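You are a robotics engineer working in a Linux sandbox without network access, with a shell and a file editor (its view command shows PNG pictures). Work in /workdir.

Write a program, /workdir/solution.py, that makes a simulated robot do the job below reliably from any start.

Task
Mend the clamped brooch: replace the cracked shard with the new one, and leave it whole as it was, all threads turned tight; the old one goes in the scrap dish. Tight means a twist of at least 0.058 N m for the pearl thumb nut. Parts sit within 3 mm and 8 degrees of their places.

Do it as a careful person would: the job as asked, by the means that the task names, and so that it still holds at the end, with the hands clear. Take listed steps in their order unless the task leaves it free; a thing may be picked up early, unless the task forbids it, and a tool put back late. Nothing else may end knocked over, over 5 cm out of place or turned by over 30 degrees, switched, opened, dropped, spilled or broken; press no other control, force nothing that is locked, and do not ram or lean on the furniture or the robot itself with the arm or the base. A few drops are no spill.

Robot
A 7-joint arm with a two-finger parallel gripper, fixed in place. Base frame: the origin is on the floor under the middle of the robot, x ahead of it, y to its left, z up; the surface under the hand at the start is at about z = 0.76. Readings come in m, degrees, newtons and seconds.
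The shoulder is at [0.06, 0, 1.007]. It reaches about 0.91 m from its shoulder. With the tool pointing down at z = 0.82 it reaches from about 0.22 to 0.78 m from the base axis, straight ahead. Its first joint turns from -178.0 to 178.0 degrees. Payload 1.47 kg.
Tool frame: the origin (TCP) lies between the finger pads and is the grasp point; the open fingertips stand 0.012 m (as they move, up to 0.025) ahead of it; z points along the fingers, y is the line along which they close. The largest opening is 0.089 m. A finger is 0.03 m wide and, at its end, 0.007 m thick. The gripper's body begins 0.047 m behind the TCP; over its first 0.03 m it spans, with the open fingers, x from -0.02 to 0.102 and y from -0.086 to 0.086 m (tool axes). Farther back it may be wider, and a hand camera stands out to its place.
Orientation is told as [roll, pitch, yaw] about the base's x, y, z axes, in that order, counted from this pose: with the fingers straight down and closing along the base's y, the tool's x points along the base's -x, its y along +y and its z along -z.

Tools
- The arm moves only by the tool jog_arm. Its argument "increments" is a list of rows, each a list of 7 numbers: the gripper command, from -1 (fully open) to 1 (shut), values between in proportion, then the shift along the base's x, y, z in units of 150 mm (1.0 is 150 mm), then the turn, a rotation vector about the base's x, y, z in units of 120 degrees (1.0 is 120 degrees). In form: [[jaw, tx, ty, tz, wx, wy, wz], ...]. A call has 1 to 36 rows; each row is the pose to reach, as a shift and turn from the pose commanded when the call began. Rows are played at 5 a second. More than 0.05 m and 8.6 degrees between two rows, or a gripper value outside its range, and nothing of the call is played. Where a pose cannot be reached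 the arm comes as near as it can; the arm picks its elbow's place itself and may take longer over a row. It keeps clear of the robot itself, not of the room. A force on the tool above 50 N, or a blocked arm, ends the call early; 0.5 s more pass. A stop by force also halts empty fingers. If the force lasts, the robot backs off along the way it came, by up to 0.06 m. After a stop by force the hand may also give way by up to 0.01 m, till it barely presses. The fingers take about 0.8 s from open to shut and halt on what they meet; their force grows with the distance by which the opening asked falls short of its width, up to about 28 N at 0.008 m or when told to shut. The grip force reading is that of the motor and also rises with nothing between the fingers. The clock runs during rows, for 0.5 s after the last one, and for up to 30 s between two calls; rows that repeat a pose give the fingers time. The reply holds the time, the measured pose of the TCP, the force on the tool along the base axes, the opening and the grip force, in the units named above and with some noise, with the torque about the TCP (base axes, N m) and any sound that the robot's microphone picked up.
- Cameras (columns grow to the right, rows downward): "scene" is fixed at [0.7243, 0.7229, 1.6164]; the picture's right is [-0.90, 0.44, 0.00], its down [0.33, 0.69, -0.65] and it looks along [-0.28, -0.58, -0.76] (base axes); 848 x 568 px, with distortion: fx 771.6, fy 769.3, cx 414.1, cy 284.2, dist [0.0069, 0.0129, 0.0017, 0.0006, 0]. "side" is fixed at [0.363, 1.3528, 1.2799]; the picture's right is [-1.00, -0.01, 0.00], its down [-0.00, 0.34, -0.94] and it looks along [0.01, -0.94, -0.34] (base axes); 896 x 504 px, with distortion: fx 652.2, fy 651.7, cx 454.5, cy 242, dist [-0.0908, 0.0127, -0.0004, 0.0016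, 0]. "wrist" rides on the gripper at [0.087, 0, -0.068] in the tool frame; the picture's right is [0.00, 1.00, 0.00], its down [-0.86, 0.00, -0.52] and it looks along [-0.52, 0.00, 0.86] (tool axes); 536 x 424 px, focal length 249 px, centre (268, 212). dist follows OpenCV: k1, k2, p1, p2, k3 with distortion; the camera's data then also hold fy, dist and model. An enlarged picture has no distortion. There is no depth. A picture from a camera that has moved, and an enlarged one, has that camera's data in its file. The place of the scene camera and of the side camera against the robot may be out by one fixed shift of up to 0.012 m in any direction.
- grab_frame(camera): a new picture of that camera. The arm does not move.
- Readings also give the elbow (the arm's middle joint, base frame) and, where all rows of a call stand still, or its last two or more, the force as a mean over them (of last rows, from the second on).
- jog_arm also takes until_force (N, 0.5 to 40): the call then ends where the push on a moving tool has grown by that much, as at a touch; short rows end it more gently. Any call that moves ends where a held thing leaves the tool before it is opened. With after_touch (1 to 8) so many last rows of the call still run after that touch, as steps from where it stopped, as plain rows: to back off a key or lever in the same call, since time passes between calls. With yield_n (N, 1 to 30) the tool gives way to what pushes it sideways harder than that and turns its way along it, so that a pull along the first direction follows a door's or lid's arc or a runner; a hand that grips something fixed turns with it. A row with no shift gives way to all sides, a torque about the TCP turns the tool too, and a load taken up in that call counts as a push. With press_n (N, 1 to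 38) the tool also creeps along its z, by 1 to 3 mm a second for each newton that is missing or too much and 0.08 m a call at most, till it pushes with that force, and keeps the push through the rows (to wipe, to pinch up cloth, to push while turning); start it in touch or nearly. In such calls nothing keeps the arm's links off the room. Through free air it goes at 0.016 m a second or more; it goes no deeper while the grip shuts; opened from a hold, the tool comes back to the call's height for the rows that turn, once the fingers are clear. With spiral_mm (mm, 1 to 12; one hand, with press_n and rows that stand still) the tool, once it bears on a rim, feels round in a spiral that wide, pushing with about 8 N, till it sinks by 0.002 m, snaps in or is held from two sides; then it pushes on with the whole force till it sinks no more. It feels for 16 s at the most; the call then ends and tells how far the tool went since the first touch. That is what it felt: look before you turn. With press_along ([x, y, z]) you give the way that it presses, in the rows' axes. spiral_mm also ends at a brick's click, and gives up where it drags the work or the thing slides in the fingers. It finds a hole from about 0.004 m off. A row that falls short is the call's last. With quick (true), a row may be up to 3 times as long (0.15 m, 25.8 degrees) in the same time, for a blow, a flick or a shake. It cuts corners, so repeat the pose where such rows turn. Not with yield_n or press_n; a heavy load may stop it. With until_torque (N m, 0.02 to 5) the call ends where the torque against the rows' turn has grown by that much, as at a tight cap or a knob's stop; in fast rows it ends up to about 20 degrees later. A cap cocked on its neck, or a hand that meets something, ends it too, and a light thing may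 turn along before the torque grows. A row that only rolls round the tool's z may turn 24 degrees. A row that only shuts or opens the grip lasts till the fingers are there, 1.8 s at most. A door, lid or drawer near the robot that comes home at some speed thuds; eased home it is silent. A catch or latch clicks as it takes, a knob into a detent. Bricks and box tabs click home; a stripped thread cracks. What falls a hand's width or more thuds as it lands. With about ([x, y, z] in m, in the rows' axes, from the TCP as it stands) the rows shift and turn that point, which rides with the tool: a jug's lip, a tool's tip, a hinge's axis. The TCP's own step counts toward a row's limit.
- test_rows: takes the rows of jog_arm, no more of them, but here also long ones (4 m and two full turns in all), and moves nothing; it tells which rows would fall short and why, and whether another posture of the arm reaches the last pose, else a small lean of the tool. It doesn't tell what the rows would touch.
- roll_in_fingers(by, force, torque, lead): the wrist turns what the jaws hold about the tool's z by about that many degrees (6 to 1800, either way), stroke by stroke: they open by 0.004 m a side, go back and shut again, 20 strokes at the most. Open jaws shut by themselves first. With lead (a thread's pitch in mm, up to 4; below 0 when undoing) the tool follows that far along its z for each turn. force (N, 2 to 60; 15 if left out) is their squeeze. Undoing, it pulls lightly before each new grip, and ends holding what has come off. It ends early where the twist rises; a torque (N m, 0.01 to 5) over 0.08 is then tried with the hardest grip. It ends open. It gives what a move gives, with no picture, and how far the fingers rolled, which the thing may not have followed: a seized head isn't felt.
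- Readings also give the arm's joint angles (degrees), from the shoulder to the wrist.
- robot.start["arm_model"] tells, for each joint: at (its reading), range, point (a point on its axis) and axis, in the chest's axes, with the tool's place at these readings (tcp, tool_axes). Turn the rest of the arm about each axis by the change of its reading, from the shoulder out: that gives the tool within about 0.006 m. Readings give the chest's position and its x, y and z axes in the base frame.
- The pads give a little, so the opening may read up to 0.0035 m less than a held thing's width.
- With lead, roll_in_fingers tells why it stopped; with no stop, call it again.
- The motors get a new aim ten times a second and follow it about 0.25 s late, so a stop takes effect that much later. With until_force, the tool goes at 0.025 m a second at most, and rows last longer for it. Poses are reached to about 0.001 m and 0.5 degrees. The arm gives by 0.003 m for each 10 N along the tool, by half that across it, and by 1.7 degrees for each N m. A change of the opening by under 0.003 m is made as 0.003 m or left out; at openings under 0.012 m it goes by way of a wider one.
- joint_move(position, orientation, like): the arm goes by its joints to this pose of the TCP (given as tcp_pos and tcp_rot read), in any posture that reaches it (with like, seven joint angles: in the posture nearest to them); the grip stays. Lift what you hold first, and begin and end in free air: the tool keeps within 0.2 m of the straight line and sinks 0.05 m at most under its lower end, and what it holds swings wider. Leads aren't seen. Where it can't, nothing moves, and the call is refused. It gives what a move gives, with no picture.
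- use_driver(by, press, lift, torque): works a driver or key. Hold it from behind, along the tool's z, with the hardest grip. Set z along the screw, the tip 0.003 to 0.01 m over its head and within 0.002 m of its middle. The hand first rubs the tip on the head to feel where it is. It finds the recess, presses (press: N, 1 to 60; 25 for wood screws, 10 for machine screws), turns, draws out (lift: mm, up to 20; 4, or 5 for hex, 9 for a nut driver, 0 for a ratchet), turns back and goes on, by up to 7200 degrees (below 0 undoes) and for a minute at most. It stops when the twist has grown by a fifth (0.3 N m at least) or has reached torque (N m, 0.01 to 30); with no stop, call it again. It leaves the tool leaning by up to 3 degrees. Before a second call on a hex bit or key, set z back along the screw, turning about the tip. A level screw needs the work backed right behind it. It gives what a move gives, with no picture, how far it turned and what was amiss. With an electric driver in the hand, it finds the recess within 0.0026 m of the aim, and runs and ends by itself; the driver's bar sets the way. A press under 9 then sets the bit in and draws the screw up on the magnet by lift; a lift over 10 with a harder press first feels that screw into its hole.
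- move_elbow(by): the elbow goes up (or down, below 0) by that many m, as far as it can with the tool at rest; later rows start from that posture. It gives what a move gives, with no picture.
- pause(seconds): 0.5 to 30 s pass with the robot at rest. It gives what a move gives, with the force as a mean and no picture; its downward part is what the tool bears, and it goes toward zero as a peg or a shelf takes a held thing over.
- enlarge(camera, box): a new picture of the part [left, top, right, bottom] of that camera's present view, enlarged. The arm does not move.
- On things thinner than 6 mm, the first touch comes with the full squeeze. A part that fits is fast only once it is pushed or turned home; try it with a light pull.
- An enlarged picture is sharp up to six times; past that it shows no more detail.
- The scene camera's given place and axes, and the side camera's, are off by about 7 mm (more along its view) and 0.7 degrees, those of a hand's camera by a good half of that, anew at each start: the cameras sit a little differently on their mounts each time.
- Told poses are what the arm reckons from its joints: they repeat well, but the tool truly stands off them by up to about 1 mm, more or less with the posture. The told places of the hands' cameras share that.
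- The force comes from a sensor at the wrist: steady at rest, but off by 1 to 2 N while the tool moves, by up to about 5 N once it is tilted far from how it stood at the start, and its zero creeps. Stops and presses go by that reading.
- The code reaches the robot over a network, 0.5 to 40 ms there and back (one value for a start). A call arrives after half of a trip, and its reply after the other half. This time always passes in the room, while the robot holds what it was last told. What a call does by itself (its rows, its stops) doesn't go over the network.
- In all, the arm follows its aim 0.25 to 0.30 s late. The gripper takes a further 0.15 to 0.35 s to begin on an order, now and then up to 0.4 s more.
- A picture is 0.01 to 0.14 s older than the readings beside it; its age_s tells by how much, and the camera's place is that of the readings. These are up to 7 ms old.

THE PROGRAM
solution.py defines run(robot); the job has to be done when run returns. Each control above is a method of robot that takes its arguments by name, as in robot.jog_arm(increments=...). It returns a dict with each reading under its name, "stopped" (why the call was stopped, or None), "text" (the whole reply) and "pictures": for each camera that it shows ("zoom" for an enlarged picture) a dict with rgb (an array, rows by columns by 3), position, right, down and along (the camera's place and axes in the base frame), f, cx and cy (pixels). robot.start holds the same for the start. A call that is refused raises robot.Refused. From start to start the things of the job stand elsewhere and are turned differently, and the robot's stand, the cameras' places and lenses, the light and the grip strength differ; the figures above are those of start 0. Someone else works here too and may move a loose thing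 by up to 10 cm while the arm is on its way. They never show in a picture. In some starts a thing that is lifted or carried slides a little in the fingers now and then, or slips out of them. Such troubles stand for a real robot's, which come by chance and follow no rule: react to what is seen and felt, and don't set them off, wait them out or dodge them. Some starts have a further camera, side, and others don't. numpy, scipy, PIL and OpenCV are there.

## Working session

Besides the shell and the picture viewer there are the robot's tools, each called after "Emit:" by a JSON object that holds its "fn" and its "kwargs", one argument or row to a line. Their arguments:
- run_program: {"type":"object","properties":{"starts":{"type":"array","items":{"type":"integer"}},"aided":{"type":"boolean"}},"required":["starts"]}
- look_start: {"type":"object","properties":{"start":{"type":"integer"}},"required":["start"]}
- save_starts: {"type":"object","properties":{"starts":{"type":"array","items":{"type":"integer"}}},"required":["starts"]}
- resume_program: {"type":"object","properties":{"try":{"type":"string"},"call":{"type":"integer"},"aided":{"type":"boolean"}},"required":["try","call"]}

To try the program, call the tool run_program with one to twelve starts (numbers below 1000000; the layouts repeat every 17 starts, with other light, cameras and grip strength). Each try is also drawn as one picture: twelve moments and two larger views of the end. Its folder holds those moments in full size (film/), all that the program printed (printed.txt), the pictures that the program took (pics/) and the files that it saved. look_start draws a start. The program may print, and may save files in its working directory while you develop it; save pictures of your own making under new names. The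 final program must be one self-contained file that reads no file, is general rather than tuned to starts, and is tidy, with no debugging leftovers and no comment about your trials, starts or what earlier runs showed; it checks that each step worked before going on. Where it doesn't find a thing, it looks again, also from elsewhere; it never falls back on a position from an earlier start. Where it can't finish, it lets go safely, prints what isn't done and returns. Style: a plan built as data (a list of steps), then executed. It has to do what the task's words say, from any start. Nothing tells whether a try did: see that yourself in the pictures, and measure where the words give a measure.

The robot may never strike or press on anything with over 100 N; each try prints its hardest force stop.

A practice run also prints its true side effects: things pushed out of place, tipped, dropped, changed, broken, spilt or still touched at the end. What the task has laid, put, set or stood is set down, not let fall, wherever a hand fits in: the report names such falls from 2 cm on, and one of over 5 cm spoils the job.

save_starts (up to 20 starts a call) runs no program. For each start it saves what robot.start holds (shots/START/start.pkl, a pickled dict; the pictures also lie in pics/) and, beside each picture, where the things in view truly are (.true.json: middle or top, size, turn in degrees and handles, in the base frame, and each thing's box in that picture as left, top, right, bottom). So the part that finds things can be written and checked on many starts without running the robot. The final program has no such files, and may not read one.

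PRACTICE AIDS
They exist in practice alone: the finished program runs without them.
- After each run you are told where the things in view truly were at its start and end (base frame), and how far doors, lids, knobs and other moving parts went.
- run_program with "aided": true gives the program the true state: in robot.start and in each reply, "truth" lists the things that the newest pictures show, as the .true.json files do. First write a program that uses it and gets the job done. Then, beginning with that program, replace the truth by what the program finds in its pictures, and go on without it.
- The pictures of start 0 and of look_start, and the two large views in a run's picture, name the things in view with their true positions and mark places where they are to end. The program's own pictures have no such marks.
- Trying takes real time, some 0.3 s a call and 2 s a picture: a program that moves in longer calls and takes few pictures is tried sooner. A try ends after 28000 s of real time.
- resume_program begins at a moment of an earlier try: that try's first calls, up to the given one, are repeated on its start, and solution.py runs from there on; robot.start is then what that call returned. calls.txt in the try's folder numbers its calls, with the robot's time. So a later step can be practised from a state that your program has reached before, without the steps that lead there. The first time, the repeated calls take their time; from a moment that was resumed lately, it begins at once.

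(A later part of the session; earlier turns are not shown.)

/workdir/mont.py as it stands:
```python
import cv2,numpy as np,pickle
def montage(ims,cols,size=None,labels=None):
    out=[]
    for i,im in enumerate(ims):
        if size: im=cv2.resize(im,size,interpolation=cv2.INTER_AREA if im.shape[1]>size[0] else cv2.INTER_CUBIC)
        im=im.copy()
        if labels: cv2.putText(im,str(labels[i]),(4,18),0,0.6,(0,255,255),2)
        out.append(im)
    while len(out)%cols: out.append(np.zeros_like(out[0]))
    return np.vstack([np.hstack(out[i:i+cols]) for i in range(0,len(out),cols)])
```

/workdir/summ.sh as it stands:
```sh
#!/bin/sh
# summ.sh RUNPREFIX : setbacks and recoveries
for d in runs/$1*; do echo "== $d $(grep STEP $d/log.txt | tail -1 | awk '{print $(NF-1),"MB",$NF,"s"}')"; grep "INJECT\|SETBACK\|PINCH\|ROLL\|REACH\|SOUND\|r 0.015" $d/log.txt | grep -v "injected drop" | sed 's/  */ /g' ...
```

```bash
cd /workdir && ./summ.sh 039
```

```text
== runs/039_start521 306 MB 1738.6 s
INJECT drop inner nut at [-109.9 63.4 74. ]
 ANYHOW r 0.015 [0.91, 0.9, 0.49, 0.48, 0.43] [518. -99. 765.6] yaw 45 tilt 0 n [ 0. 0. 100.]
SETBACK set aside spoon: stopped in row 8: the held thing left the tool; the commanded pose is now the measured one
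 ANYHOW r 0.015 [0.86, 0.86, 0.86, 0.76, 0.76] [626.7 -80.6 801.7] yaw 45 tilt 0 n [ -0.5 0.3 100. ]
SETBACK set aside spoon: stopped in row 8: the held thing left the tool; the commanded pose is now the measured one
 ANYHOW r 0.015 [0.86, 0.86, 0.86, 0.85, 0.76] [626.7 -81.4 801.8] yaw 47 tilt 0 n [ -0.1 -0.1 100. ]
INJECT moved new shard 74
 ANYHOW r 0.015 [0.87, 0.87, 0.87, 0.87, 0.79] [540.1 -19.7 776.1] yaw 49 tilt 0 n [ 0.5 -0.6 100. ]
SETBACK mount new shard: the new shard slid in the fingers
INJECT drop leaf spray at [-39. -1.2 69. ]
 ROLL [-30.3, 13.4, 7.1, 119.7, 72.7, 51.4, -120.4] [-24.7, 13.2, 1.0, 119.8, 74.0, 52.4, 59.0] [0.168, -0.049, 1.28]
 ROLL [-24.5, 13.1, 0.8, 119.9, 73.9, 52.3, 59.1] [-28.8, 13.1, 5.4, 120.1, 73.6, 51.4, -120.9] [0.1651, -0.052, 1.28]
 ANYHOW r 0.015 [0.43, 0.26, 0.24, 0.22, 0.21] [580. -79.5 774.4] yaw 43 tilt 121 n [-66.1 53.9 -52.2]
 ANYHOW r 0.015 [0.47, 0.46, 0.46, 0.46, 0.45] [ 640.9 -206.8 764.7] yaw 130 tilt 124 n [ 60. 57.7 -55.4]
 ANYHOW r 0.015 [0.5, 0.49, 0.48, 0.47, 0.46] [ 643.4 -210.8 765.9] yaw -55 tilt 117 n [ 63.1 63.3 -44.9]
 ANYHOW r 0.015 [0.48, 0.44, 0.4, 0.29, 0.23] [ 612.9 -127.6 767.3] yaw 45 tilt 110 n [-66.1 66.5 -34.7]
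SETBACK mount leaf spray: the leaf spray is nowhere to be seen
 ANYHOW r 0.015 [0.42, 0.25, 0.24, 0.23, 0.22] [571.2 -87.4 775.9] yaw 38 tilt 118 n [-69.8 53.8 -47.2]
 ANYHOW r 0.015 [0.48, 0.46, 0.45, 0.43, 0.43] [ 640.7 -207.4 764.7] yaw 130 tilt 117 n [ 63.2 63.1 -45. ]
 ANYHOW r 0.015 [0.43, 0.42, 0.39, 0.25, 0.24] [ 620.2 -134.6 771.8] yaw -138 tilt 134 n [ 41.3 -59.4 -69.1]
 ANYHOW r 0.015 [0.46, 0.44, 0.43, 0.42, 0.42] [ 590.1 -338.5 790.7] yaw -125 tilt 127 n [-65.2 45.4 -60.8]
SETBACK mount leaf spray: the leaf spray is nowhere to be seen
 ANYHOW r 0.015 [0.44, 0.42, 0.41, 0.22, 0.21] [578.5 -79.9 775.5] yaw 38 tilt 120 n [-69.1 52.6 -49.6]
 ANYHOW r 0.015 [0.48, 0.48, 0.47, 0.46, 0.45] [ 641.4 -205.5 768.2] yaw 131 tilt 117 n [ 65.9 59.8 -45.6]
 ANYHOW r 0.015 [0.5, 0.49, 0.49, 0.43, 0.41] [ 611.9 -129. 766.6] yaw 43 tilt 114 n [-60.8 68.2 -40.7]
SETBACK mount leaf spray: the leaf spray is nowhere to be seen
 ANYHOW r 0.015 [0.44, 0.23, 0.22, 0.19, 0.19] [578. -80.7 776.5] yaw 38 tilt 121 n [-64.6 56.2 -51.6]
 ANYHOW r 0.015 [0.47, 0.47, 0.46, 0.46, 0.46] [ 644.5 -209.1 768.3] yaw 134 tilt 117 n [ 69.5 55.4 -45.9]
 ANYHOW r 0.015 [0.51, 0.49, 0.48, 0.48, 0.48] [ 641.5 -209.8 761.6] yaw -55 tilt 118 n [ 65.9 58.9 -46.8]
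 ANYHOW r 0.015 [0.49, 0.49, 0.42, 0.42, 0.41] [ 590.3 -338.9 790.4] yaw -125 tilt 127 n [-65.5 45.6 -60.2]
SETBACK mount leaf spray: the leaf spray is nowhere to be seen
SETBACK Not done: mount leaf spray, screw on inner nut, screw on outer nut, prove tight inner nut, prove tight outer nut, inspect
== runs/039_start522 306 MB 982.5 s
INJECT drop spoon at [-97.1 42.2 71.1]
 ROLL [0.6, -1.0, 20.0, 143.5, 92.2, 60.6, -139.3] [1.9, -0.9, 18.6, 143.4, 91.9, 60.5, 41.4] [0.1041, 0.0181, 1.3009]
 ROLL [2.0, -1.0, 18.6, 143.5, 92.0, 60.4, 41.2] [3.0, -0.9, 17.5, 143.5, 92.4, 60.6, -139.2] [0.1041, 0.0181, 1.3009]
 ANYHOW r 0.015 [0.75, 0.75, 0.74, 0.74, 0.74] [433.1 409.3 769. ] yaw 176 tilt 176 n [ -0.3 -6.9 -99.8]
 PINCH at [25. 0. 0.3] open 27 roll 4 turn -94 lay 0 room 10.4
 ROLL [20.5, -14.7, -57.3, 142.6, 42.4, 92.6, -138.1] [2.2, -9.8, -39.8, 141.9, 45.3, 96.6, 38.4] [0.051, -0.0341, 1.3029]
 ROLL [3.3, -10.4, -40.8, 142.0, 44.9, 96.1, 38.7] [21.5, -15.2, -58.0, 142.5, 42.0, 92.0, -137.9] [0.0301, -0.06, 1.2971]
 ANYHOW r 0.015 [0.85, 0.85, 0.85, 0.77, 0.77] [348. 78.4 768.1] yaw -91 tilt 2 n [-0.5 -3.5 99.9]
INJECT moved scrap dish 56
 ANYHOW r 0.015 [0.78, 0.6, 0.52, 0.43, 0.37] [318.1 558.3 765.1] yaw -76 tilt 1 n [ 1.4 -0.2 100. ]
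INJECT drop spoon at [-62.7 28.1 71.5]
 ROLL [28.9, 3.3, -4.1, 138.6, 95.4, 57.8, -138.7] [26.3, 3.3, -1.5, 138.5, 95.1, 57.7, 41.4] [0.1229, 0.0291, 1.296]
 ROLL [32.0, 3.4, -7.2, 138.5, 95.3, 58.0, 41.4] [29.8, 3.5, -5.2, 138.6, 95.8, 58.3, -139.3] [0.123, 0.031, 1.2959]
 ANYHOW r 0.015 [0.78, 0.77, 0.77, 0.77, 0.77] [475.9 420. 769.6] yaw -144 tilt 172 n [-14. -3.7 -99. ]
 PINCH at [-54.8 -0. 0.3] open 27 roll 3 turn -55 lay 8 room 6.2
SETBACK mount spoon: the fingers missed the spoon
 ANYHOW r 0.015 [0.77, 0.77, 0.77, 0.77, 0.77] [477.8 419.6 769.5] yaw -146 tilt 172 n [-14. -3.3 -99. ]
 PINCH at [-54.8 0. 0.3] open 27 roll 3 turn -57 lay 8 room 6.2
SETBACK mount spoon: the fingers missed the spoon
 ANYHOW r 0.015 [0.79, 0.79, 0.79, 0.79, 0.79] [479.6 420.8 769.2] yaw -147 tilt 172 n [-13.5 -3.8 -99. ]
 PINCH at [-54.8 0. 0.3] open 27 roll 2 turn -57 lay 8 room 6.2
SETBACK mount spoon: the fingers missed the spoon
 ANYHOW r 0.015 [0.77, 0.77, 0.77, 0.76, 0.76] [477.2 426.3 769. ] yaw -151 tilt 172 n [-12.8 -5.3 -99. ]
 PINCH at [-54.8 -0. 0.3] open 27 roll 1 turn -61 lay 8 room 6.6
SETBACK mount spoon: the fingers missed the spoon
SETBACK Not done: mount spoon, mount leaf spray, screw on inner nut, screw on outer nut, prove tight inner nut, prove tight outer nut, inspect
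== runs/039_start523 296 MB 1248.0 s
INJECT drop cracked shard at [54. 97.3 85.4]
 ROLL [-8.1, 15.7, 56.0, 125.9, 67.6, 38.2, -117.7] [2.8, 12.5, 43.6, 125.6, 71.7, 42.0, 60.1] [0.159, 0.041, 1.285]
 ROLL [1.4, 12.8, 45.2, 125.6, 70.9, 41.5, 60.9] [-8.7, 15.9, 56.6, 125.9, 67.1, 38.2, -117.3] [0.1728, 0.027, 1.2812]
 ANYHOW r 0.015 [0.8, 0.8, 0.78, 0.76, 0.71] [301.5 576.4 774.3] yaw -12 tilt 18 n [-12.4 29.2 94.8]
 ANYHOW r 0.015 [0.81, 0.81, 0.81, 0.72, 0.72] [301.6 576.4 774. ] yaw -12 tilt 18 n [-11.9 29.3 94.9]
 PINCH at [-0. 2.2 -4.8] open 89 roll 11 turn -12 lay 15 room 5.6
INJECT drop new shard at [-0.1 -0.3 54.1]
 ROLL [-30.8, 26.3, 73.7, 127.1, 60.5, 21.3, -109.8] [-14.6, 15.2, 53.8, 125.7, 74.6, 31.9, 62.5] [0.1739, 0.014, 1.282]
 ROLL [-14.0, 15.1, 53.3, 125.6, 74.7, 32.0, 62.3] [-30.2, 25.5, 72.8, 127.1, 62.2, 22.0, -111.1] [0.2061, -0.0268, 1.2649]
 ANYHOW r 0.015 [0.91, 0.84, 0.83, 0.83, 0.82] [391.7 496.9 774.1] yaw -131 tilt 160 n [-32.3 -9.5 -94.2]
 PINCH at [-0.1 0. 3.7] open 56 roll 10 turn -44 lay 17 room 7.0
 ROLL [-5.5, -29.8, -22.5, 148.1, 30.9, 81.8, -124.0] [-32.0, -27.0, 0.7, 147.1, 38.4, 88.7, 47.4] [-0.013, 0.046, 1.2921]
 ROLL [-30.4, -27.3, -0.6, 147.4, 38.0, 88.1, 48.0] [-1.8, -30.4, -25.7, 148.3, 29.6, 80.9, -123.0] [-0.048, -0.0188, 1.2841]
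 ANYHOW r 0.015 [0.74, 0.73, 0.69, 0.69, 0.59] [334.4 14.8 764.7] yaw -87 tilt 1 n [ 0.5 -1. 100. ]
SETBACK mount new shard: the new shard slid in the fingers
SETBACK mount new shard: the new shard slid in the fingers
INJECT drop spoon at [-218.1 20.9 71.6]
 ROLL [-4.5, 0.3, -5.9, 141.3, 67.7, 78.5, -141.2] [-4.5, 0.4, -5.9, 141.3, 67.8, 78.5, 38.5] [0.114, -0.01, 1.2997]
 ROLL [-4.6, 0.3, -5.9, 141.4, 67.8, 78.5, 38.5] [-4.6, 0.2, -5.7, 141.5, 67.9, 78.4, -141.5] [0.112, -0.009, 1.3001]
 ANYHOW r 0.015 [0.91, 0.91, 0.91, 0.91, 0.91] [392.7 248.8 774.2] yaw -65 tilt 7 n [ 2. -11.3 99.3]
 PINCH at [-35.2 0. 1.9] open 27 roll 2 turn -155 lay 4 room 10.0
SETBACK mount leaf spray: stopped in row 9: the held thing left the tool; the commanded pose is now the measured one
 ANYHOW r 0.015 [0.66, 0.66, 0.49, 0.48, 0.48] [325.7 205.6 765.6] yaw 83 tilt 0 n [ 0. -0.8 100. ]
INJECT drop leaf spray at [-88.1 53.4 68.3]
 ROLL [32.6, -7.5, -3.1, 144.7, 84.4, 43.7, -124.4] [29.7, -7.5, -0.1, 144.6, 84.2, 43.8, 55.9] [0.0722, 0.007, 1.3041]
 ROLL [29.5, -7.6, 0.2, 144.7, 84.3, 43.7, 55.8] [29.2, -7.5, 0.3, 144.8, 84.8, 44.1, -124.7] [0.0719, 0.0071, 1.304]
 ANYHOW r 0.015 [0.66, 0.52, 0.52, 0.47, 0.47] [406.5 348.7 765. ] yaw -87 tilt 0 n [ 0.5 -0.4 100. ]
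 PINCH at [-0. 0. 8.7] open 24 roll 0 turn 93 lay 0 room 7.0
SETBACK mount leaf spray: the fingers met something above the leaf spray
 ANYHOW r 0.015 [0.66, 0.52, 0.51, 0.49, 0.49] [406.3 348.7 764.9] yaw -87 tilt 0 n [ 0.4 -0.1 100. ]
 PINCH at [-0. 0. 8.7] open 24 roll 0 turn 93 lay 0 room 7.0
SETBACK mount leaf spray: the fingers met something above the leaf spray
 ANYHOW r 0.015 [0.68, 0.52, 0.48, 0.48, 0.48] [406.4 348.6 764.9] yaw 93 tilt 0 n [ 0.3 -0.3 100. ]
 PINCH at [0. 0. 8.7] open 24 roll 0 turn 93 lay 0 room 6.8
SETBACK mount leaf spray: the fingers met something above the leaf spray
SETBACK Not done: mount leaf spray, screw on inner nut, screw on outer nut, prove tight inner nut, prove tight outer nut, inspect
== runs/039_start524 297 MB 657.5 s
INJECT drop spoon at [-202.4 51.4 71.7]
 ROLL [22.9, -15.2, -8.6, 157.4, 85.1, 61.3, -138.5] [19.8, -14.9, -5.9, 157.4, 85.2, 62.3, 41.1] [0.038, -0.0142, 1.304]
 ROLL [19.6, -15.0, -5.7, 157.4, 85.2, 62.3, 41.2] [20.3, -15.0, -6.4, 157.5, 85.5, 62.1, -138.9] [0.038, -0.0139, 1.304]
 ANYHOW r 0.015 [0.81, 0.81, 0.8, 0.8, 0.8] [376.2 344.5 763.5] yaw -78 tilt 156 n [ 38.8 10.3 -91.6]
 PINCH at [-35. -0. 0.3] open 27 roll 24 turn 12 lay 1 room -2.9
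SETBACK set aside spoon: the fingers missed the spoon
 ANYHOW r 0.015 [0.81, 0.81, 0.81, 0.81, 0.81] [375. 344.8 763.1] yaw -76 tilt 159 n [ 34.6 9.8 -93.3]
 PINCH at [-35. -0. 0.3] open 27 roll 21 turn 13 lay 1 room -2.4
SETBACK set aside spoon: the fingers missed the spoon
 ANYHOW r 0.015 [0.81, 0.81, 0.81, 0.81, 0.81] [380.5 346.1 764.3] yaw -73 tilt 156 n [ 38.7 13.2 -91.3]
 PINCH at [-35. -0. 0.3] open 27 roll 24 turn 17 lay 1 room -2.4
SETBACK set aside spoon: the fingers missed the spoon
 ANYHOW r 0.015 [0.82, 0.82, 0.82, 0.82, 0.82] [382.4 347.8 762.9] yaw -67 tilt 157 n [ 35.5 15.8 -92.1]
 PINCH at [-35. -0. 0.3] open 27 roll 23 turn 23 lay 1 room -3.3
SETBACK set aside spoon: the fingers missed the spoon
SETBACK Not done: set aside spoon, scrap cracked shard, mount new shard, mount spoon, mount leaf spray, screw on inner nut, screw on outer nut, prove 
== runs/039_start525 298 MB 1100.1 s
INJECT drop spoon at [-141.5 23.4 71.2]
 ROLL [-23.0, 8.4, 26.2, 133.2, 75.2, 68.6, -137.4] [-18.0, 7.8, 21.2, 133.3, 75.6, 68.9, 42.4] [0.15, -0.0089, 1.2911]
 ROLL [-22.6, 8.1, 25.8, 133.4, 75.3, 68.5, 42.6] [-22.9, 8.2, 26.2, 133.2, 74.9, 68.4, -137.2] [0.1499, -0.013, 1.2902]
 ANYHOW r 0.015 [0.8, 0.8, 0.8, 0.8, 0.69] [556. 278.4 760.9] yaw -86 tilt 170 n [ 16.6 0. -98.6]
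 PINCH at [-35. -0. 0.3] open 27 roll 10 turn 4 lay 1 room -0.1
SETBACK set aside spoon: the fingers met something above the spoon
 ANYHOW r 0.015 [0.8, 0.8, 0.8, 0.8, 0.69] [555.9 278.5 761. ] yaw -86 tilt 171 n [ 15.7 -0.2 -98.8]
 PINCH at [-15. -0. 0.3] open 27 roll 9 turn 4 lay 1 room 0.4
 ROLL [-48.2, 19.0, 14.6, 109.9, 49.0, 99.7, -136.7] [-35.0, 18.5, -0.4, 109.5, 51.8, 102.8, 41.2] [0.1771, -0.0821, 1.2677]
 ROLL [-34.6, 18.5, -1.0, 109.6, 51.9, 102.8, 41.0] [-48.4, 18.8, 14.6, 110.3, 49.1, 99.4, -137.2] [0.1651, -0.098, 1.2678]
 ANYHOW r 0.015 [0.88, 0.88, 0.88, 0.88, 0.77] [484.5 12.9 768.2] yaw -90 tilt 2 n [ 0.1 -3.7 99.9]
INJECT moved leaf spray 73
 ANYHOW r 0.015 [0.7, 0.7, 0.51, 0.49, 0.46] [389. 172.6 765.8] yaw 90 tilt 0 n [ 0.1 -0.8 100. ]
SETBACK The brooch is mended.
== runs/039_start529 306 MB 1332.0 s
INJECT drop spoon at [-68.8 29.8 72.2]
 ROLL [7.0, 7.7, 25.0, 134.0, 99.1, 51.0, -138.7] [6.1, 7.6, 26.1, 134.2, 99.2, 50.6, 41.0] [0.1418, 0.0319, 1.2911]
 ROLL [6.2, 7.6, 26.0, 134.1, 99.2, 50.6, 41.1] [8.8, 7.6, 23.2, 134.1, 99.5, 51.1, -139.2] [0.1421, 0.034, 1.2911]
 ANYHOW r 0.015 [0.76, 0.75, 0.75, 0.75, 0.75] [429.1 440.5 769.7] yaw -157 tilt 178 n [ 2.3 -2.4 -99.9]
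 PINCH at [25. -0. 0.3] open 27 roll 2 turn -67 lay 1 room 11.2
 ROLL [37.4, -35.5, -65.2, 150.6, 35.3, 75.0, -123.7] [9.6, -17.7, -40.0, 148.5, 47.8, 88.4, 43.5] [0.0161, -0.042, 1.2978]
 ROLL [10.7, -18.0, -41.2, 148.6, 47.6, 88.2, 43.5] [37.6, -36.0, -65.4, 150.7, 34.7, 74.7, -123.3] [-0.033, -0.132, 1.2569]
 ANYHOW r 0.015 [0.86, 0.86, 0.86, 0.86, 0.76] [346.5 123.5 769.1] yaw -91 tilt 2 n [-2.1 -3.8 99.9]
SETBACK set aside spoon: stopped in row 12: the held thing left the tool; the commanded pose is now the measured one
 ANYHOW r 0.015 [0.87, 0.87, 0.87, 0.87, 0.87] [387.5 236.9 767.9] yaw 89 tilt 3 n [-1.4 4.3 99.9]
SETBACK scrap cracked shard: stopped in row 2: the held thing left the tool; the commanded pose is now the measured one
 ANYHOW r 0.015 [0.74, 0.74, 0.65, 0.65, 0.64] [373.2 612.9 768.3] yaw 126 tilt 2 n [-2.9 -2.4 99.9]
INJECT drop new shard at [ 0.1 0. 73.3]
 ROLL [-8.9, 37.6, 65.0, 115.6, 43.8, 9.3, -93.0] [11.7, 25.0, 39.6, 111.7, 71.9, 22.6, 70.3] [0.2098, 0.065, 1.256]
 ROLL [11.9, 24.7, 39.4, 111.8, 72.0, 22.5, 70.3] [-8.6, 37.4, 64.8, 115.5, 44.9, 9.4, -93.9] [0.2612, 0.0182, 1.226]
 ANYHOW r 0.015 [0.81, 0.8, 0.79, 0.79, 0.79] [472.2 573.1 772.9] yaw -7 tilt 179 n [ -0. -1.2 -100. ]
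 PINCH at [20. -0. 3.7] open 56 roll 1 turn -96 lay 0 room 15.2
 jog 340 793.9 21 [] z 101.9 e [-6. -3.2 4.1] F [-0.1, 0.2, 0.9] w 0.0559 0.1 REACH [51.9, 71.9, 3.7, 20.9, -3.8, 87.7, 41.9]
 jog 341 794.9 7 [] z 122.5 e [ -1.6 -1.8 -77.3] F [-0.1, 0.2, 0.8] w 0.0559 0.1 REACH [52.1, 68.5, 2.2, 23.9, -2.3, 87.8, 41.5]
 jog 343 800.3 13 [] z 107.2 e [-4.8 -4.7 9.4] F [0.1, 0.0, 1.0] w 0.0559 0.0 REACH [54.8, 68.6, -9.6, 26.4, 8.6, 85.6, 49.7]
SETBACK mount new shard: the arm cannot get there
 ANYHOW r 0.015 [0.9, 0.9, 0.82, 0.82, 0.82] [472.7 572.9 773.4] yaw -7 tilt 179 n [ 0.9 1.5 -100. ]
 PINCH at [20. 0. 3.7] open 56 roll 1 turn -96 lay 0 room 15.7
 ROLL [-1.2, -10.1, -13.2, 133.3, 43.8, 75.1, -122.6] [-10.2, -9.9, -4.9, 133.2, 44.9, 76.3, 56.5] [0.061, -0.0051, 1.305]
 ROLL [-9.9, -10.0, -5.2, 133.2, 44.8, 76.3, 56.5] [-0.1, -10.0, -14.5, 133.1, 43.7, 75.4, -122.7] [0.0589, -0.0129, 1.304]
 ANYHOW r 0.015 [0.81, 0.8, 0.8, 0.64, 0.62] [445.3 62.8 765.1] yaw 92 tilt 0 n [ 0. -0.8 100. ]
SETBACK inspect: the brooch does not look whole
SETBACK inspect: the brooch does not look whole
SETBACK inspect: the brooch does not look whole
SETBACK inspect: the brooch does not look whole
SETBACK inspect: the brooch does not look whole
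SETBACK Not done: inspect
== runs/039_start530 306 MB 1571.4 s
INJECT drop leaf spray at [-70. 27.1 69.8]
 ROLL [19.7, -3.2, 20.9, 139.7, 89.9, 39.2, -122.9] [19.8, -3.3, 20.6, 139.9, 90.5, 39.3, 56.5] [0.0839, 0.028, 1.302]
 ROLL [19.8, -3.2, 20.7, 139.7, 89.8, 39.2, 57.3] [19.9, -3.1, 20.5, 139.7, 90.0, 39.6, -123.2] [0.0851, 0.0291, 1.3022]
 ANYHOW r 0.015 [0.43, 0.34, 0.22, 0.22, 0.2] [464.8 323.5 768.4] yaw 86 tilt 112 n [-92.6 6.5 -37.1]
 ANYHOW r 0.015 [0.49, 0.43, 0.3, 0.26, 0.23] [422.7 406.1 767.2] yaw 90 tilt 116 n [-89.5 -6.2 -44.2]
 ANYHOW r 0.015 [0.5, 0.45, 0.43, 0.41, 0.34] [422.7 375.7 767. ] yaw -90 tilt 115 n [-90.2 4.9 -42.9]
 ANYHOW r 0.015 [0.32, 0.31, 0.26, 0.25, 0.24] [423.5 446.8 775. ] yaw 71 tilt 112 n [-91.8 -12.8 -37.4]
 ANYHOW r 0.015 [0.26, 0.25, 0.24, 0.24, 0.24] [189.1 199.1 766.8] yaw 94 tilt 134 n [-71. -14.7 -68.9]
 ANYHOW r 0.015 [0.41, 0.4, 0.4, 0.34, 0.34] [565.6 235.5 783.4] yaw -91 tilt 112 n [ 90.4 20.6 -37.4]
 ANYHOW r 0.015 [0.44, 0.43, 0.42, 0.42, 0.42] [303.2 605.7 769.3] yaw -15 tilt 119 n [-26.4 -83.2 -48.7]
 ANYHOW r 0.015 [0.48, 0.47, 0.41, 0.41, 0.37] [302.1 617.9 776.7] yaw 163 tilt 122 n [ 11.8 84.1 -52.8]
SETBACK set aside leaf spray: the leaf spray is nowhere to be seen
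 ANYHOW r 0.015 [0.5, 0.4, 0.26, 0.22, 0.22] [422.6 406.2 764.4] yaw 90 tilt 117 n [-89.1 -0.7 -45.4]
 ANYHOW r 0.015 [0.53, 0.5, 0.44, 0.42, 0.27] [422.7 374. 764.1] yaw 90 tilt 116 n [-89.5 0.4 -44.6]
 ANYHOW r 0.015 [0.27, 0.25, 0.25, 0.24, 0.24] [421.6 451.4 786. ] yaw -93 tilt 129 n [-76.8 7.7 -63.5]
 ANYHOW r 0.015 [0.39, 0.38, 0.34, 0.33, 0.33] [564.3 239.6 781. ] yaw -99 tilt 116 n [ 85.3 29.2 -43.2]
 ANYHOW r 0.015 [0.53, 0.49, 0.45, 0.42, 0.35] [299. 617. 767.5] yaw -14 tilt 124 n [ 20.3 80.4 -55.9]
 ANYHOW r 0.015 [0.53, 0.45, 0.42, 0.4, 0.39] [300.2 616.9 767.8] yaw 166 tilt 124 n [ 20. 80.7 -55.5]
SETBACK set aside leaf spray: the leaf spray is nowhere to be seen
 ANYHOW r 0.015 [0.49, 0.41, 0.31, 0.25, 0.23] [422.8 404.9 765.8] yaw 90 tilt 117 n [-89.1 -4.5 -45.1]
 ANYHOW r 0.015 [0.49, 0.49, 0.47, 0.44, 0.31] [422.8 375.1 766.3] yaw -90 tilt 116 n [-89.9 5.7 -43.4]
 ANYHOW r 0.015 [0.3, 0.28, 0.26, 0.24, 0.24] [422.1 453.4 779.8] yaw 68 tilt 111 n [-93.5 -0.9 -35.6]
 ANYHOW r 0.015 [0.52, 0.49, 0.43, 0.42, 0.41] [423. 392.2 765.6] yaw 90 tilt 117 n [-89.3 -0.3 -45. ]
 ANYHOW r 0.015 [0.41, 0.41, 0.4, 0.38, 0.38] [565.5 236.2 783.9] yaw -90 tilt 110 n [ 91. 22.8 -34.6]
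 ANYHOW r 0.015 [0.5, 0.45, 0.42, 0.41, 0.37] [299.1 618.8 780.1] yaw -15 tilt 123 n [ 19.3 82. -53.9]
 ANYHOW r 0.015 [0.48, 0.47, 0.44, 0.42, 0.42] [299.7 617.3 775. ] yaw 167 tilt 122 n [ 13.4 83.6 -53.2]
SETBACK set aside leaf spray: the leaf spray is nowhere to be seen
 ANYHOW r 0.015 [0.42, 0.35, 0.31, 0.24, 0.2] [464.9 321.9 768.2] yaw 86 tilt 112 n [-92.4 6.2 -37.7]
 ANYHOW r 0.015 [0.5, 0.35, 0.34, 0.28, 0.26] [423. 375.4 766.8] yaw -90 tilt 116 n [-89.8 4.5 -43.9]
 ANYHOW r 0.015 [0.27, 0.26, 0.25, 0.25, 0.24] [417.1 432.8 791.7] yaw 68 tilt 117 n [-88.6 -10.6 -45.1]
 ANYHOW r 0.015 [0.48, 0.47, 0.47, 0.47, 0.28] [422.8 392.6 764.1] yaw 90 tilt 118 n [-88.5 -1.6 -46.6]
 ANYHOW r 0.015 [0.43, 0.4, 0.4, 0.38, 0.35] [565.2 237.4 783.3] yaw -91 tilt 113 n [ 89.8 21. -38.6]
 ANYHOW r 0.015 [0.49, 0.47, 0.45, 0.39, 0.39] [302.3 617.2 772.8] yaw 165 tilt 123 n [ 18.3 81.8 -54.6]
 ANYHOW r 0.015 [0.49, 0.48, 0.45, 0.37, 0.36] [296.9 618.3 772.8] yaw -14 tilt 123 n [ 20.7 81.3 -54.5]
SETBACK set aside leaf spray: the leaf spray is nowhere to be seen
SETBACK Not done: set aside leaf spray, set aside spoon, scrap cracked shard, mount new shard, mount spoon, mount leaf spray, screw on inner nut, scre
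== runs/039_start531 306 MB 1437.9 s
INJECT drop leaf spray at [-191.7 -2.4 69.4]
 ROLL [17.6, -8.6, 0.8, 145.5, 75.3, 54.0, -126.3] [14.0, -8.9, 4.4, 145.7, 75.9, 54.1, 53.6] [0.065, 0.0051, 1.3048]
 ROLL [13.9, -8.9, 4.5, 145.7, 75.8, 54.0, 53.6] [17.0, -9.0, 1.7, 145.7, 75.4, 53.6, -126.0] [0.065, 0.0029, 1.3051]
 ANYHOW r 0.015 [0.7, 0.7, 0.53, 0.48, 0.48] [403.9 299.9 766.1] yaw 92 tilt 1 n [ 0.7 -0.7 100. ]
INJECT drop spoon at [-173.1 86.2 70.6]
 ROLL [32.5, -24.9, -21.2, 164.8, 78.7, 57.5, -136.4] [24.3, -24.1, -13.3, 164.9, 80.7, 60.5, 42.9] [-0.0009, -0.0411, 1.2951]
 ROLL [25.8, -24.3, -14.7, 164.9, 80.4, 59.9, 42.9] [31.7, -25.0, -20.3, 165.0, 79.1, 57.7, -136.3] [0.0021, -0.0569, 1.293]
 ANYHOW r 0.015 [0.92, 0.92, 0.92, 0.92, 0.8] [311.5 352.3 768. ] yaw -89 tilt 2 n [ 0.2 -3.8 99.9]
SETBACK set aside spoon: stopped in row 1: the held thing left the tool; the commanded pose is now the measured one
 ANYHOW r 0.015 [0.89, 0.89, 0.89, 0.89, 0.89] [318. 347. 768.2] yaw -95 tilt 2 n [-0.5 -3.7 99.9]
SETBACK set aside spoon: stopped in row 8: the held thing left the tool; the commanded pose is now the measured one
 ANYHOW r 0.015 [0.77, 0.77, 0.77, 0.76, 0.76] [327.7 345.3 765.3] yaw 43 tilt 172 n [ 14.6 0.6 -98.9]
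 PINCH at [-34.9 0. 0.3] open 27 roll 5 turn 133 lay 6 room 5.2
 ROLL [-4.7, -32.3, -22.7, 162.3, 50.3, 87.0, -132.7] [-26.2, -29.4, -2.6, 161.2, 55.1, 95.7, 41.6] [-0.0289, 0.0409, 1.288]
 ROLL [-26.9, -29.6, -1.9, 161.3, 55.4, 95.8, 41.6] [-4.5, -32.7, -22.7, 162.6, 50.4, 86.6, -132.5] [-0.0589, -0.011, 1.2799]
 ANYHOW r 0.015 [0.85, 0.85, 0.85, 0.85, 0.85] [290.5 176.9 767.4] yaw -100 tilt 2 n [-2.2 -3.4 99.9]
SETBACK set aside spoon: stopped in row 7: the held thing left the tool; the commanded pose is now the measured one
 ANYHOW r 0.015 [0.89, 0.89, 0.89, 0.89, 0.88] [300.6 177.6 767.7] yaw -71 tilt 2 n [ 1.4 -3.4 99.9]
INJECT drop cracked shard at [53.5 80.2 84.9]
 ROLL [17.6, 17.4, 50.4, 141.3, 15.5, -29.0, -24.6] [0.0, 61.5, 90.9, 130.7, 53.9, -56.3, 88.3] [0.3171, 0.053, 1.148]
 ROLL [0.1, 60.4, 90.5, 130.8, 54.0, -55.7, 89.0] [20.2, 16.8, 47.6, 141.2, 14.9, -29.1, -23.5] [0.1579, 0.0771, 1.277]
 ANYHOW r 0.015 [0.81, 0.81, 0.8, 0.8, 0.69] [364.7 591.1 777.3] yaw -114 tilt 13 n [ -7.9 -21.3 97.4]
 ANYHOW r 0.015 [0.82, 0.81, 0.81, 0.81, 0.75] [364.3 591.2 777.7] yaw -114 tilt 13 n [ -7.8 -21.7 97.3]
 PINCH at [ 0.1 -0. 2.9] open 56 roll 1 turn 157 lay 13 room 13.5
 ANYHOW r 0.015 [0.81, 0.8, 0.8, 0.8, 0.8] [389.6 56.3 777. ] yaw 84 tilt 12 n [ 2.6 20. 97.9]
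 PINCH at [ 0.1 -0. 2.9] open 56 roll 0 turn -6 lay 12 room 16.2
SETBACK scrap cracked shard: the cracked shard is not squarely between the fingers
 ANYHOW r 0.015 [0.91, 0.9, 0.9, 0.9, 0.77] [468.8 144. 761.4] yaw 139 tilt 179 n [ 0.1 1.5 -100. ]
 ANYHOW r 0.015 [0.9, 0.9, 0.9, 0.89, 0.77] [468.9 144. 761.5] yaw 139 tilt 179 n [ 0.6 1.7 -100. ]
 PINCH at [-0. -0.1 11.7] open 89 roll 0 turn -41 lay 1 room 5.4
SETBACK scrap cracked shard: the fingers met something above the cracked shard
 ANYHOW r 0.015 [0.89, 0.84, 0.83, 0.83, 0.83] [389.3 50. 774.5] yaw -90 tilt 167 n [ -5.2 -21.1 -97.6]
 ANYHOW r 0.015 [0.91, 0.84, 0.84, 0.83, 0.83] [389.1 49.7 774.2] yaw -90 tilt 168 n [ -5.4 -20.9 -97.6]
 PINCH at [-0.1 -0. 3.7] open 56 roll 3 turn -1 lay 12 room 15.0
SETBACK scrap cracked shard: the fingers met something above the cracked shard
 ANYHOW r 0.015 [0.8, 0.79, 0.78, 0.77, 0.75] [387.2 50.9 777.3] yaw -90 tilt 179 n [ -1.8 0.6 -100. ]
 ANYHOW r 0.015 [0.8, 0.79, 0.79, 0.76, 0.69] [387. 50.9 777.3] yaw -90 tilt 179 n [ -1.6 0.8 -100. ]
 PINCH at [0. 0. 3.7] open 56 roll 1 turn 0 lay 0 room 19.4
SETBACK scrap cracked shard: the fingers met something above the cracked shard
SETBACK Not done: scrap cracked shard, mount new shard, mount spoon, mount leaf spray, screw on inner nut, screw on outer nut, prove tight inner nut, 
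```

```bash
cd /workdir && grep -n -B12 "missed the spoon" runs/039_start522/log.txt | head -40 | cut -c1-200; echo; grep -n -B12 "missed the spoon" runs/039_start524/log.txt | head -20| cut -c1-200; echo; tail -30 runs/039_start529/log.txt | cut -c1-200
```

```text
400-  LOOK 53 call 335
401-   jog 336 747.5 8 [] z 129.3 e [ 0.   0.3 -0.4] F [-0.1, 0.2, -0.1] w 0.0883 0.0 
402-  LOOK 54 call 337
403-    ANYHOW r 0.015 [0.78, 0.77, 0.77, 0.77, 0.77] [475.9 420.  769.6] yaw -144 tilt 172 n [-14.   -3.7 -99. ]
404-    TRUTH [([0.477, 0.42, 0.774], 36.0, 171)]
405-    PINCH at [-54.8  -0.    0.3] open 27 roll 3 turn -55 lay 8 room 6.2
406-   jog 338 762.7 1 [] z 129.6 e [ 0.2  0.3 -0.1] F [-0.1, 0.4, -0.1] w 0.0267 0.0 
407-   jog 339 766.2 15 [] z 98.1 e [-0.6  0.3  0.4] F [-0.4, 0.5, -0.5] w 0.0267 0.1 
408-   jog 340 767.9 1 [] z 61.6 e [0.4 0.7 1.1] F [-0.2, 0.2, -0.3] w 0.0267 0.1 
409-   jog 341 774.6 25 ['until_force'] z 31.2 e [-0.3  0.2  0.7] F [-0.2, 0.6, 0.7] w 0.0273 0.5 stopped in row 25: the force on the tool changed by as much 
410-   jog 342 775.4 1 [] z 32.1 e [-0.5  0.1 -0.1] F [-0.3, 0.3, -0.2] w 0.0267 0.0 
411-   jog 343 776.8 1 [] z 35.6 e [0.3 1.5 3.4] F [-0.2, 0.9, 4.7] w 0.0 22.7 
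412:SETBACK mount spoon: the fingers missed the spoon
--
425-   jog 356 808.4 8 [] z 129.5 e [-0.5  0.2 -0.2] F [0.0, 0.4, -0.4] w 0.0883 0.0 
426-  LOOK 59 call 357
427-   jog 358 810.6 8 [] z 129.9 e [-0.3  0.3  0.2] F [-0.2, 0.3, -0.6] w 0.0883 0.1 
428-  LOOK 60 call 359
429-    ANYHOW r 0.015 [0.77, 0.77, 0.77, 0.77, 0.77] [477.8 419.6 769.5] yaw -146 tilt 172 n [-14.   -3.3 -99. ]
430-    TRUTH [([0.479, 0.419, 0.773], 34.0, 171)]
431-    PINCH at [-54.8   0.    0.3] open 27 roll 3 turn -57 lay 8 room 6.2
432-   jog 360 822.9 1 [] z 130.1 e [ 0.  -0.   0.4] F [0.0, 0.4, -0.2] w 0.0273 0.0 
433-   jog 361 826.5 15 [] z 97.3 e [ 0.2 -0.5 -0.4] F [0.6, -0.1, 0.0] w 0.0273 0.0 
434-   jog 362 828.1 1 [] z 61.4 e [0.7 0.4 1. ] F [-0.3, 0.4, -0.4] w 0.0273 0.1 
435-   jog 363 834.5 25 ['until_force'] z 30.8 e [-0.2 -0.6  0.4] F [-0.1, 0.4, 0.3] w 0.0275 0.5 
436-   jog 364 835.9 1 [] z 35.2 e [1.4 1.4 4.8] F [-0.3, 0.4, 6.9] w 0.0 22.2 
437:SETBACK mount spoon: the fingers missed the spoon
--
450-   jog 377 872.2 8 [] z 129.6 e [ 0.   0.3 -0.1] F [-0.3, 0.2, -0.4] w 0.0883 0.1 
451-  LOOK 65 call 378
452-   jog 379 874.5 8 [] z 130.0 e [ 0.3 -0.1  0.3] F [-0.1, 0.2, -0.3] w 0.0883 0.1 
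453-  LOOK 66 call 380
454-    ANYHOW r 0.015 [0.79, 0.79, 0.79, 0.79, 0.79] [479.6 420.8 769.2] yaw -147 tilt 172 n [-13.5  -3.8 -99. ]
455-    TRUTH [([0.481, 0.421, 0.773], 33.0, 171)]
456-    PINCH at [-54.8   0.    0.3] open 27 roll 2 turn -57 lay 8 room 6.2
457-   jog 381 890.3 1 [] z 130.0 e [-0.2  0.2  0.3] F [-0.2, 0.2, -0.1] w 0.0265 0.1 
458-   jog 382 893.9 15 [] z 97.8 e [-0.5  0.2  0.1] F [-0.5, -0.1, -0.2] w 0.0265 0.1 
459-   jog 383 895.5 1 [] z 60.9 e [0.6 0.3 0.7] F [-0.2, 0.3, -0.1] w 0.0265 0.0 
460-   jog 384 902.1 26 ['until_force'] z 30.7 e [-0.3 -0.4  0.5] F [0.1, 0.9, 1.4] w 0.0267 0.6 
461-   jog 385 903.5 1 [] z 35.2 e [0.6 1.1 5. ] F [-0.6, 1.2, 7.9] w 0.0 22.3 

210-  LOOK 20 call 177
211-   jog 178 418.2 8 [] z 129.9 e [-0.   0.1 -0.3] F [-0.5, -0.3, -0.2] w 0.0887 0.0 
212-  LOOK 21 call 179
213-    ANYHOW r 0.015 [0.81, 0.81, 0.8, 0.8, 0.8] [376.2 344.5 763.5] yaw -78 tilt 156 n [ 38.8  10.3 -91.6]
214-    TRUTH [([0.374, 0.344, 0.767], 102.0, 152)]
215-    PINCH at [-35.   -0.    0.3] open 27 roll 24 turn 12 lay 1 room -2.9
216-   jog 180 436.3 1 [] z 130.0 e [-0.   0.2 -0.2] F [-0.4, -0.3, -0.3] w 0.0269 0.1 
217-   jog 181 438.3 7 [] z 98.4 e [-0.1  0.5  0.2] F [-0.9, -0.3, -0.8] w 0.0269 0.2 
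218-   jog 182 439.3 2 [] z 53.9 e [ 0.4 -0.5  0.1] F [-0.7, -0.2, -1.2] w 0.0269 0.0 
219-   jog 183 444.7 26 ['until_force'] z 30.6 e [-1.6 -0.   4.3] F [-1.0, -0.2, -0.6] w 0.0269 0.0 stopped in row 24: the force on the tool changed by as much 
220-   jog 184 445.5 1 [] z 31.6 e [-1.6 -0.1  0. ] F [-0.9, -0.2, -1.2] w 0.0269 0.0 
221-   jog 185 446.9 1 [] z 31.9 e [-1.7 -0.   0.3] F [-1.4, 0.1, 0.1] w 0.0 23.0 
222:SETBACK set aside spoon: the fingers missed the spoon
--
238-  LOOK 26 call 201
239-   jog 202 496.6 8 [] z 130.5 e [-0.3  0.4  0.3] F [-0.1, -0.5, -0.5] w 0.0884 0.1 
240-  LOOK 27 call 203
241-    ANYHOW r 0.015 [0.81, 0.81, 0.81, 0.81, 0.81] [375.  344.8 763.1] yaw -76 tilt 159 n [ 34.6   9.8 -93.3]
242-    TRUTH [([0.373, 0.344, 0.767], 104.0, 155)]
243-    PINCH at [-35.   -0.    0.3] open 27 roll 21 turn 13 lay 1 room -2.4

STEP inspect after call 570 MB 306 1315.3
   jog 571 1317.2 6 [] z 170.0 e [0.2 0.2 0.2] F [-0.2, 0.2, 0.2] w 0.022 0.1 
   jog 572 1318.5 1 [] z 169.5 e [ 0.6 -0.2 -0.3] F [-0.2, -0.1, 0.5] w 0.0885 0.1 
  LOOK 92 call 573
    find BROOCH [0.5, 0.5, 0.22, 0.22] 1.0 [450.5 513.4 759.8] [ 0.2 -0.5 -0.6]
SETBACK inspect: the brooch does not look whole
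   jog 575 1321.1 1 [] z 169.6 e [ 0.5 -0.2 -0.2] F [-0.1, -0.1, 0.5] w 0.0885 0.1 
   jog 576 1321.8 1 [] z 169.6 e [ 0.5 -0.2 -0.2] F [-0.2, 0.0, 0.6] w 0.0885 0.0 
  LOOK 93 call 577
    find BROOCH [0.49, 0.47, 0.25, 0.23] 1.0 [450.4 513.4 759.8] [ 0.3 -0.3 -0.6]
SETBACK inspect: the brooch does not look whole
   jog 579 1324.4 1 [] z 169.6 e [ 0.5 -0.2 -0.2] F [-0.2, 0.0, 0.5] w 0.0885 0.1 
   jog 580 1325.2 1 [] z 169.6 e [ 0.5 -0.2 -0.2] F [-0.2, -0.1, 0.5] w 0.0885 0.0 
  LOOK 94 call 581
    find BROOCH [0.49, 0.48, 0.23, 0.24] 0.99 [450.5 513.4 759.8] [ 0.3 -0.5 -0.6]
SETBACK inspect: the brooch does not look whole
   jog 583 1327.9 1 [] z 169.9 e [-0.5  0.1  0.1] F [0.2, 0.2, 0.3] w 0.0885 0.0 
   jog 584 1328.6 1 [] z 169.8 e [-0.5  0.1 -0. ] F [0.1, 0.0, 0.6] w 0.0885 0.0 
  LOOK 95 call 585
    find BROOCH [0.49, 0.49, 0.2, 0.2] 0.98 [450.5 513.7 759.8] [ 0.5 -0.4 -0.5]
SETBACK inspect: the brooch does not look whole
   jog 587 1331.2 1 [] z 169.9 e [-0.5  0.1  0.1] F [0.1, 0.1, 0.5] w 0.0885 0.1 
   jog 588 1332.0 1 [] z 169.9 e [-0.5  0.1  0.1] F [0.0, 0.1, 0.4] w 0.0885 0.0 
  LOOK 96 call 589
    find BROOCH [0.5, 0.5, 0.2, 0.2] 1.0 [450.4 513.7 759.8] [ 0.5 -0.4 -0.6]
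SETBACK inspect: the brooch does not look whole
STEP withdraw after call 589 MB 306 1332.0
   jog 591 1334.6 1 [] z 170.0 e [0.4 0.2 0.2] F [0.0, -0.2, 0.5] w 0.0885 0.2 
   jog 592 1335.3 1 [] z 169.8 e [ 0.4  0.1 -0. ] F [-0.1, 0.0, 0.5] w 0.0885 0.1 
SETBACK Not done: inspect
```

```bash
cd /workdir && grep -n -B9 "held thing left" runs/039_start531/log.txt | grep -v "find\|LOOK" | cut -c1-170 | head -60; cat show.py; ls runs/039_start529 | tail -20
```

```text
264-   jog 222 521.3 2 [] z 52.9 e [-0.3  0.3  0.2] F [0.0, 0.6, 0.1] w 0.0176 0.1 
265-   jog 223 525.9 20 ['until_force'] z 28.9 e [ 0.1 -0.5  0.2] F [0.2, 0.2, 0.0] w 0.0176 0.0 
268-   jog 225 527.2 1 [] z 28.8 e [ 0.  -0.6  0.1] F [0.3, 0.3, 0.0] w 0.0068 25.9 
271-   jog 227 529.6 9 [] z 52.6 e [-0.3 -0.8 -0.1] F [0.2, 0.5, -0.2] w 0.0068 25.8 
272-   jog 228 530.8 2 [] z 97.7 e [-0.6 -0.9 -0.1] F [0.0, 0.2, -0.2] w 0.0 10.8 
273:   jog 229 531.2 12 [] z 97.7 e [-0.7 -0.6 -0.1] F [0.0, 0.4, -0.1] w 0.0 21.0 stopped in row 1: the held thing left the tool; the commande
274:SETBACK set aside spoon: stopped in row 1: the held thing left the tool; the commanded pose is now the measured one
--
298-   jog 251 600.7 21 ['until_force'] z 28.9 e [ 0.2 -0.8 -0. ] F [0.1, 0.3, 0.2] w 0.0176 0.1 
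301-   jog 253 602.2 1 [] z 28.8 e [ 0.2 -0.8 -0.1] F [0.1, 0.3, 0.1] w 0.0068 26.1 
304-   jog 255 604.7 9 [] z 52.6 e [ 0.1 -0.1 -0.3] F [-0.1, 0.3, -0.3] w 0.0068 25.6 
305-   jog 256 605.9 2 [] z 97.2 e [ 0.1 -0.4 -0.6] F [0.1, 0.3, -0.7] w 0.0068 25.9 
306-   jog 257 609.0 13 [] z 98.0 e [ 0.2 -0.9  0.2] F [0.5, 0.2, -0.4] w 0.0068 26.0 
307:   jog 258 611.0 13 [] z 97.6 e [ 1.8 49.5 -0.2] F [0.1, 0.3, 0.2] w 0.0 21.6 stopped in row 8: the held thing left the tool; the commande
308:SETBACK set aside spoon: stopped in row 8: the held thing left the tool; the commanded pose is now the measured one
--
383-   jog 325 794.9 21 ['until_force'] z 28.0 e [-0.3 -0.4 -0.1] F [0.2, 0.5, 0.0] w 0.018 0.0 stopped in row 21: the force on the tool changed by as much 
384-   jog 326 795.7 1 [] z 29.1 e [-0.3 -0.2  0.1] F [0.1, 0.5, -0.2] w 0.018 0.1 
387-   jog 328 797.1 1 [] z 29.0 e [-0.2 -0.3  0. ] F [0.2, 0.5, -0.1] w 0.0068 26.2 
390-   jog 330 799.6 9 [] z 53.1 e [-0.4 -0.2  0.1] F [0.1, 0.5, -0.3] w 0.0068 25.9 
391-   jog 331 800.9 2 [] z 98.2 e [-0.   0.4  0.4] F [0.1, 0.4, -0.4] w 0.0068 25.3 
392:   jog 332 802.7 13 [] z 97.3 e [-0.2 -0.4 -0.5] F [0.0, 0.2, -0.4] w 0.0 20.8 stopped in row 7: the held thing left the tool; the commande
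393:SETBACK set aside spoon: stopped in row 7: the held thing left the tool; the commanded pose is now the measured one
import sys,glob,pickle,cv2
from mont import montage
# show.py cols w  pattern...
cols=int(sys.argv[1]); w=int(sys.argv[2]); F=[f for p in sys.argv[3:] for f in sorted(glob.glob(p))]
cv2.imwrite('v/a.png',montage([pickle.load(open(f,'rb'))['rgb'][...,::-1] for f in F],cols,(w,w*424//536),[f.split('start')[1][:-4] for f in F]))
state00_0.pk
state01_2.pk
state02_13.pk
state03_25.pk
state04_27.pk
state05_29.pk
state06_29.pk
state07_78.pk
state08_128.pk
state09_142.pk
state10_268.pk
state11_298.pk
state12_423.pk
state13_444.pk
state14_464.pk
state15_504.pk
state16_546.pk
state17_558.pk
state18_570.pk
state19_589.pk
```

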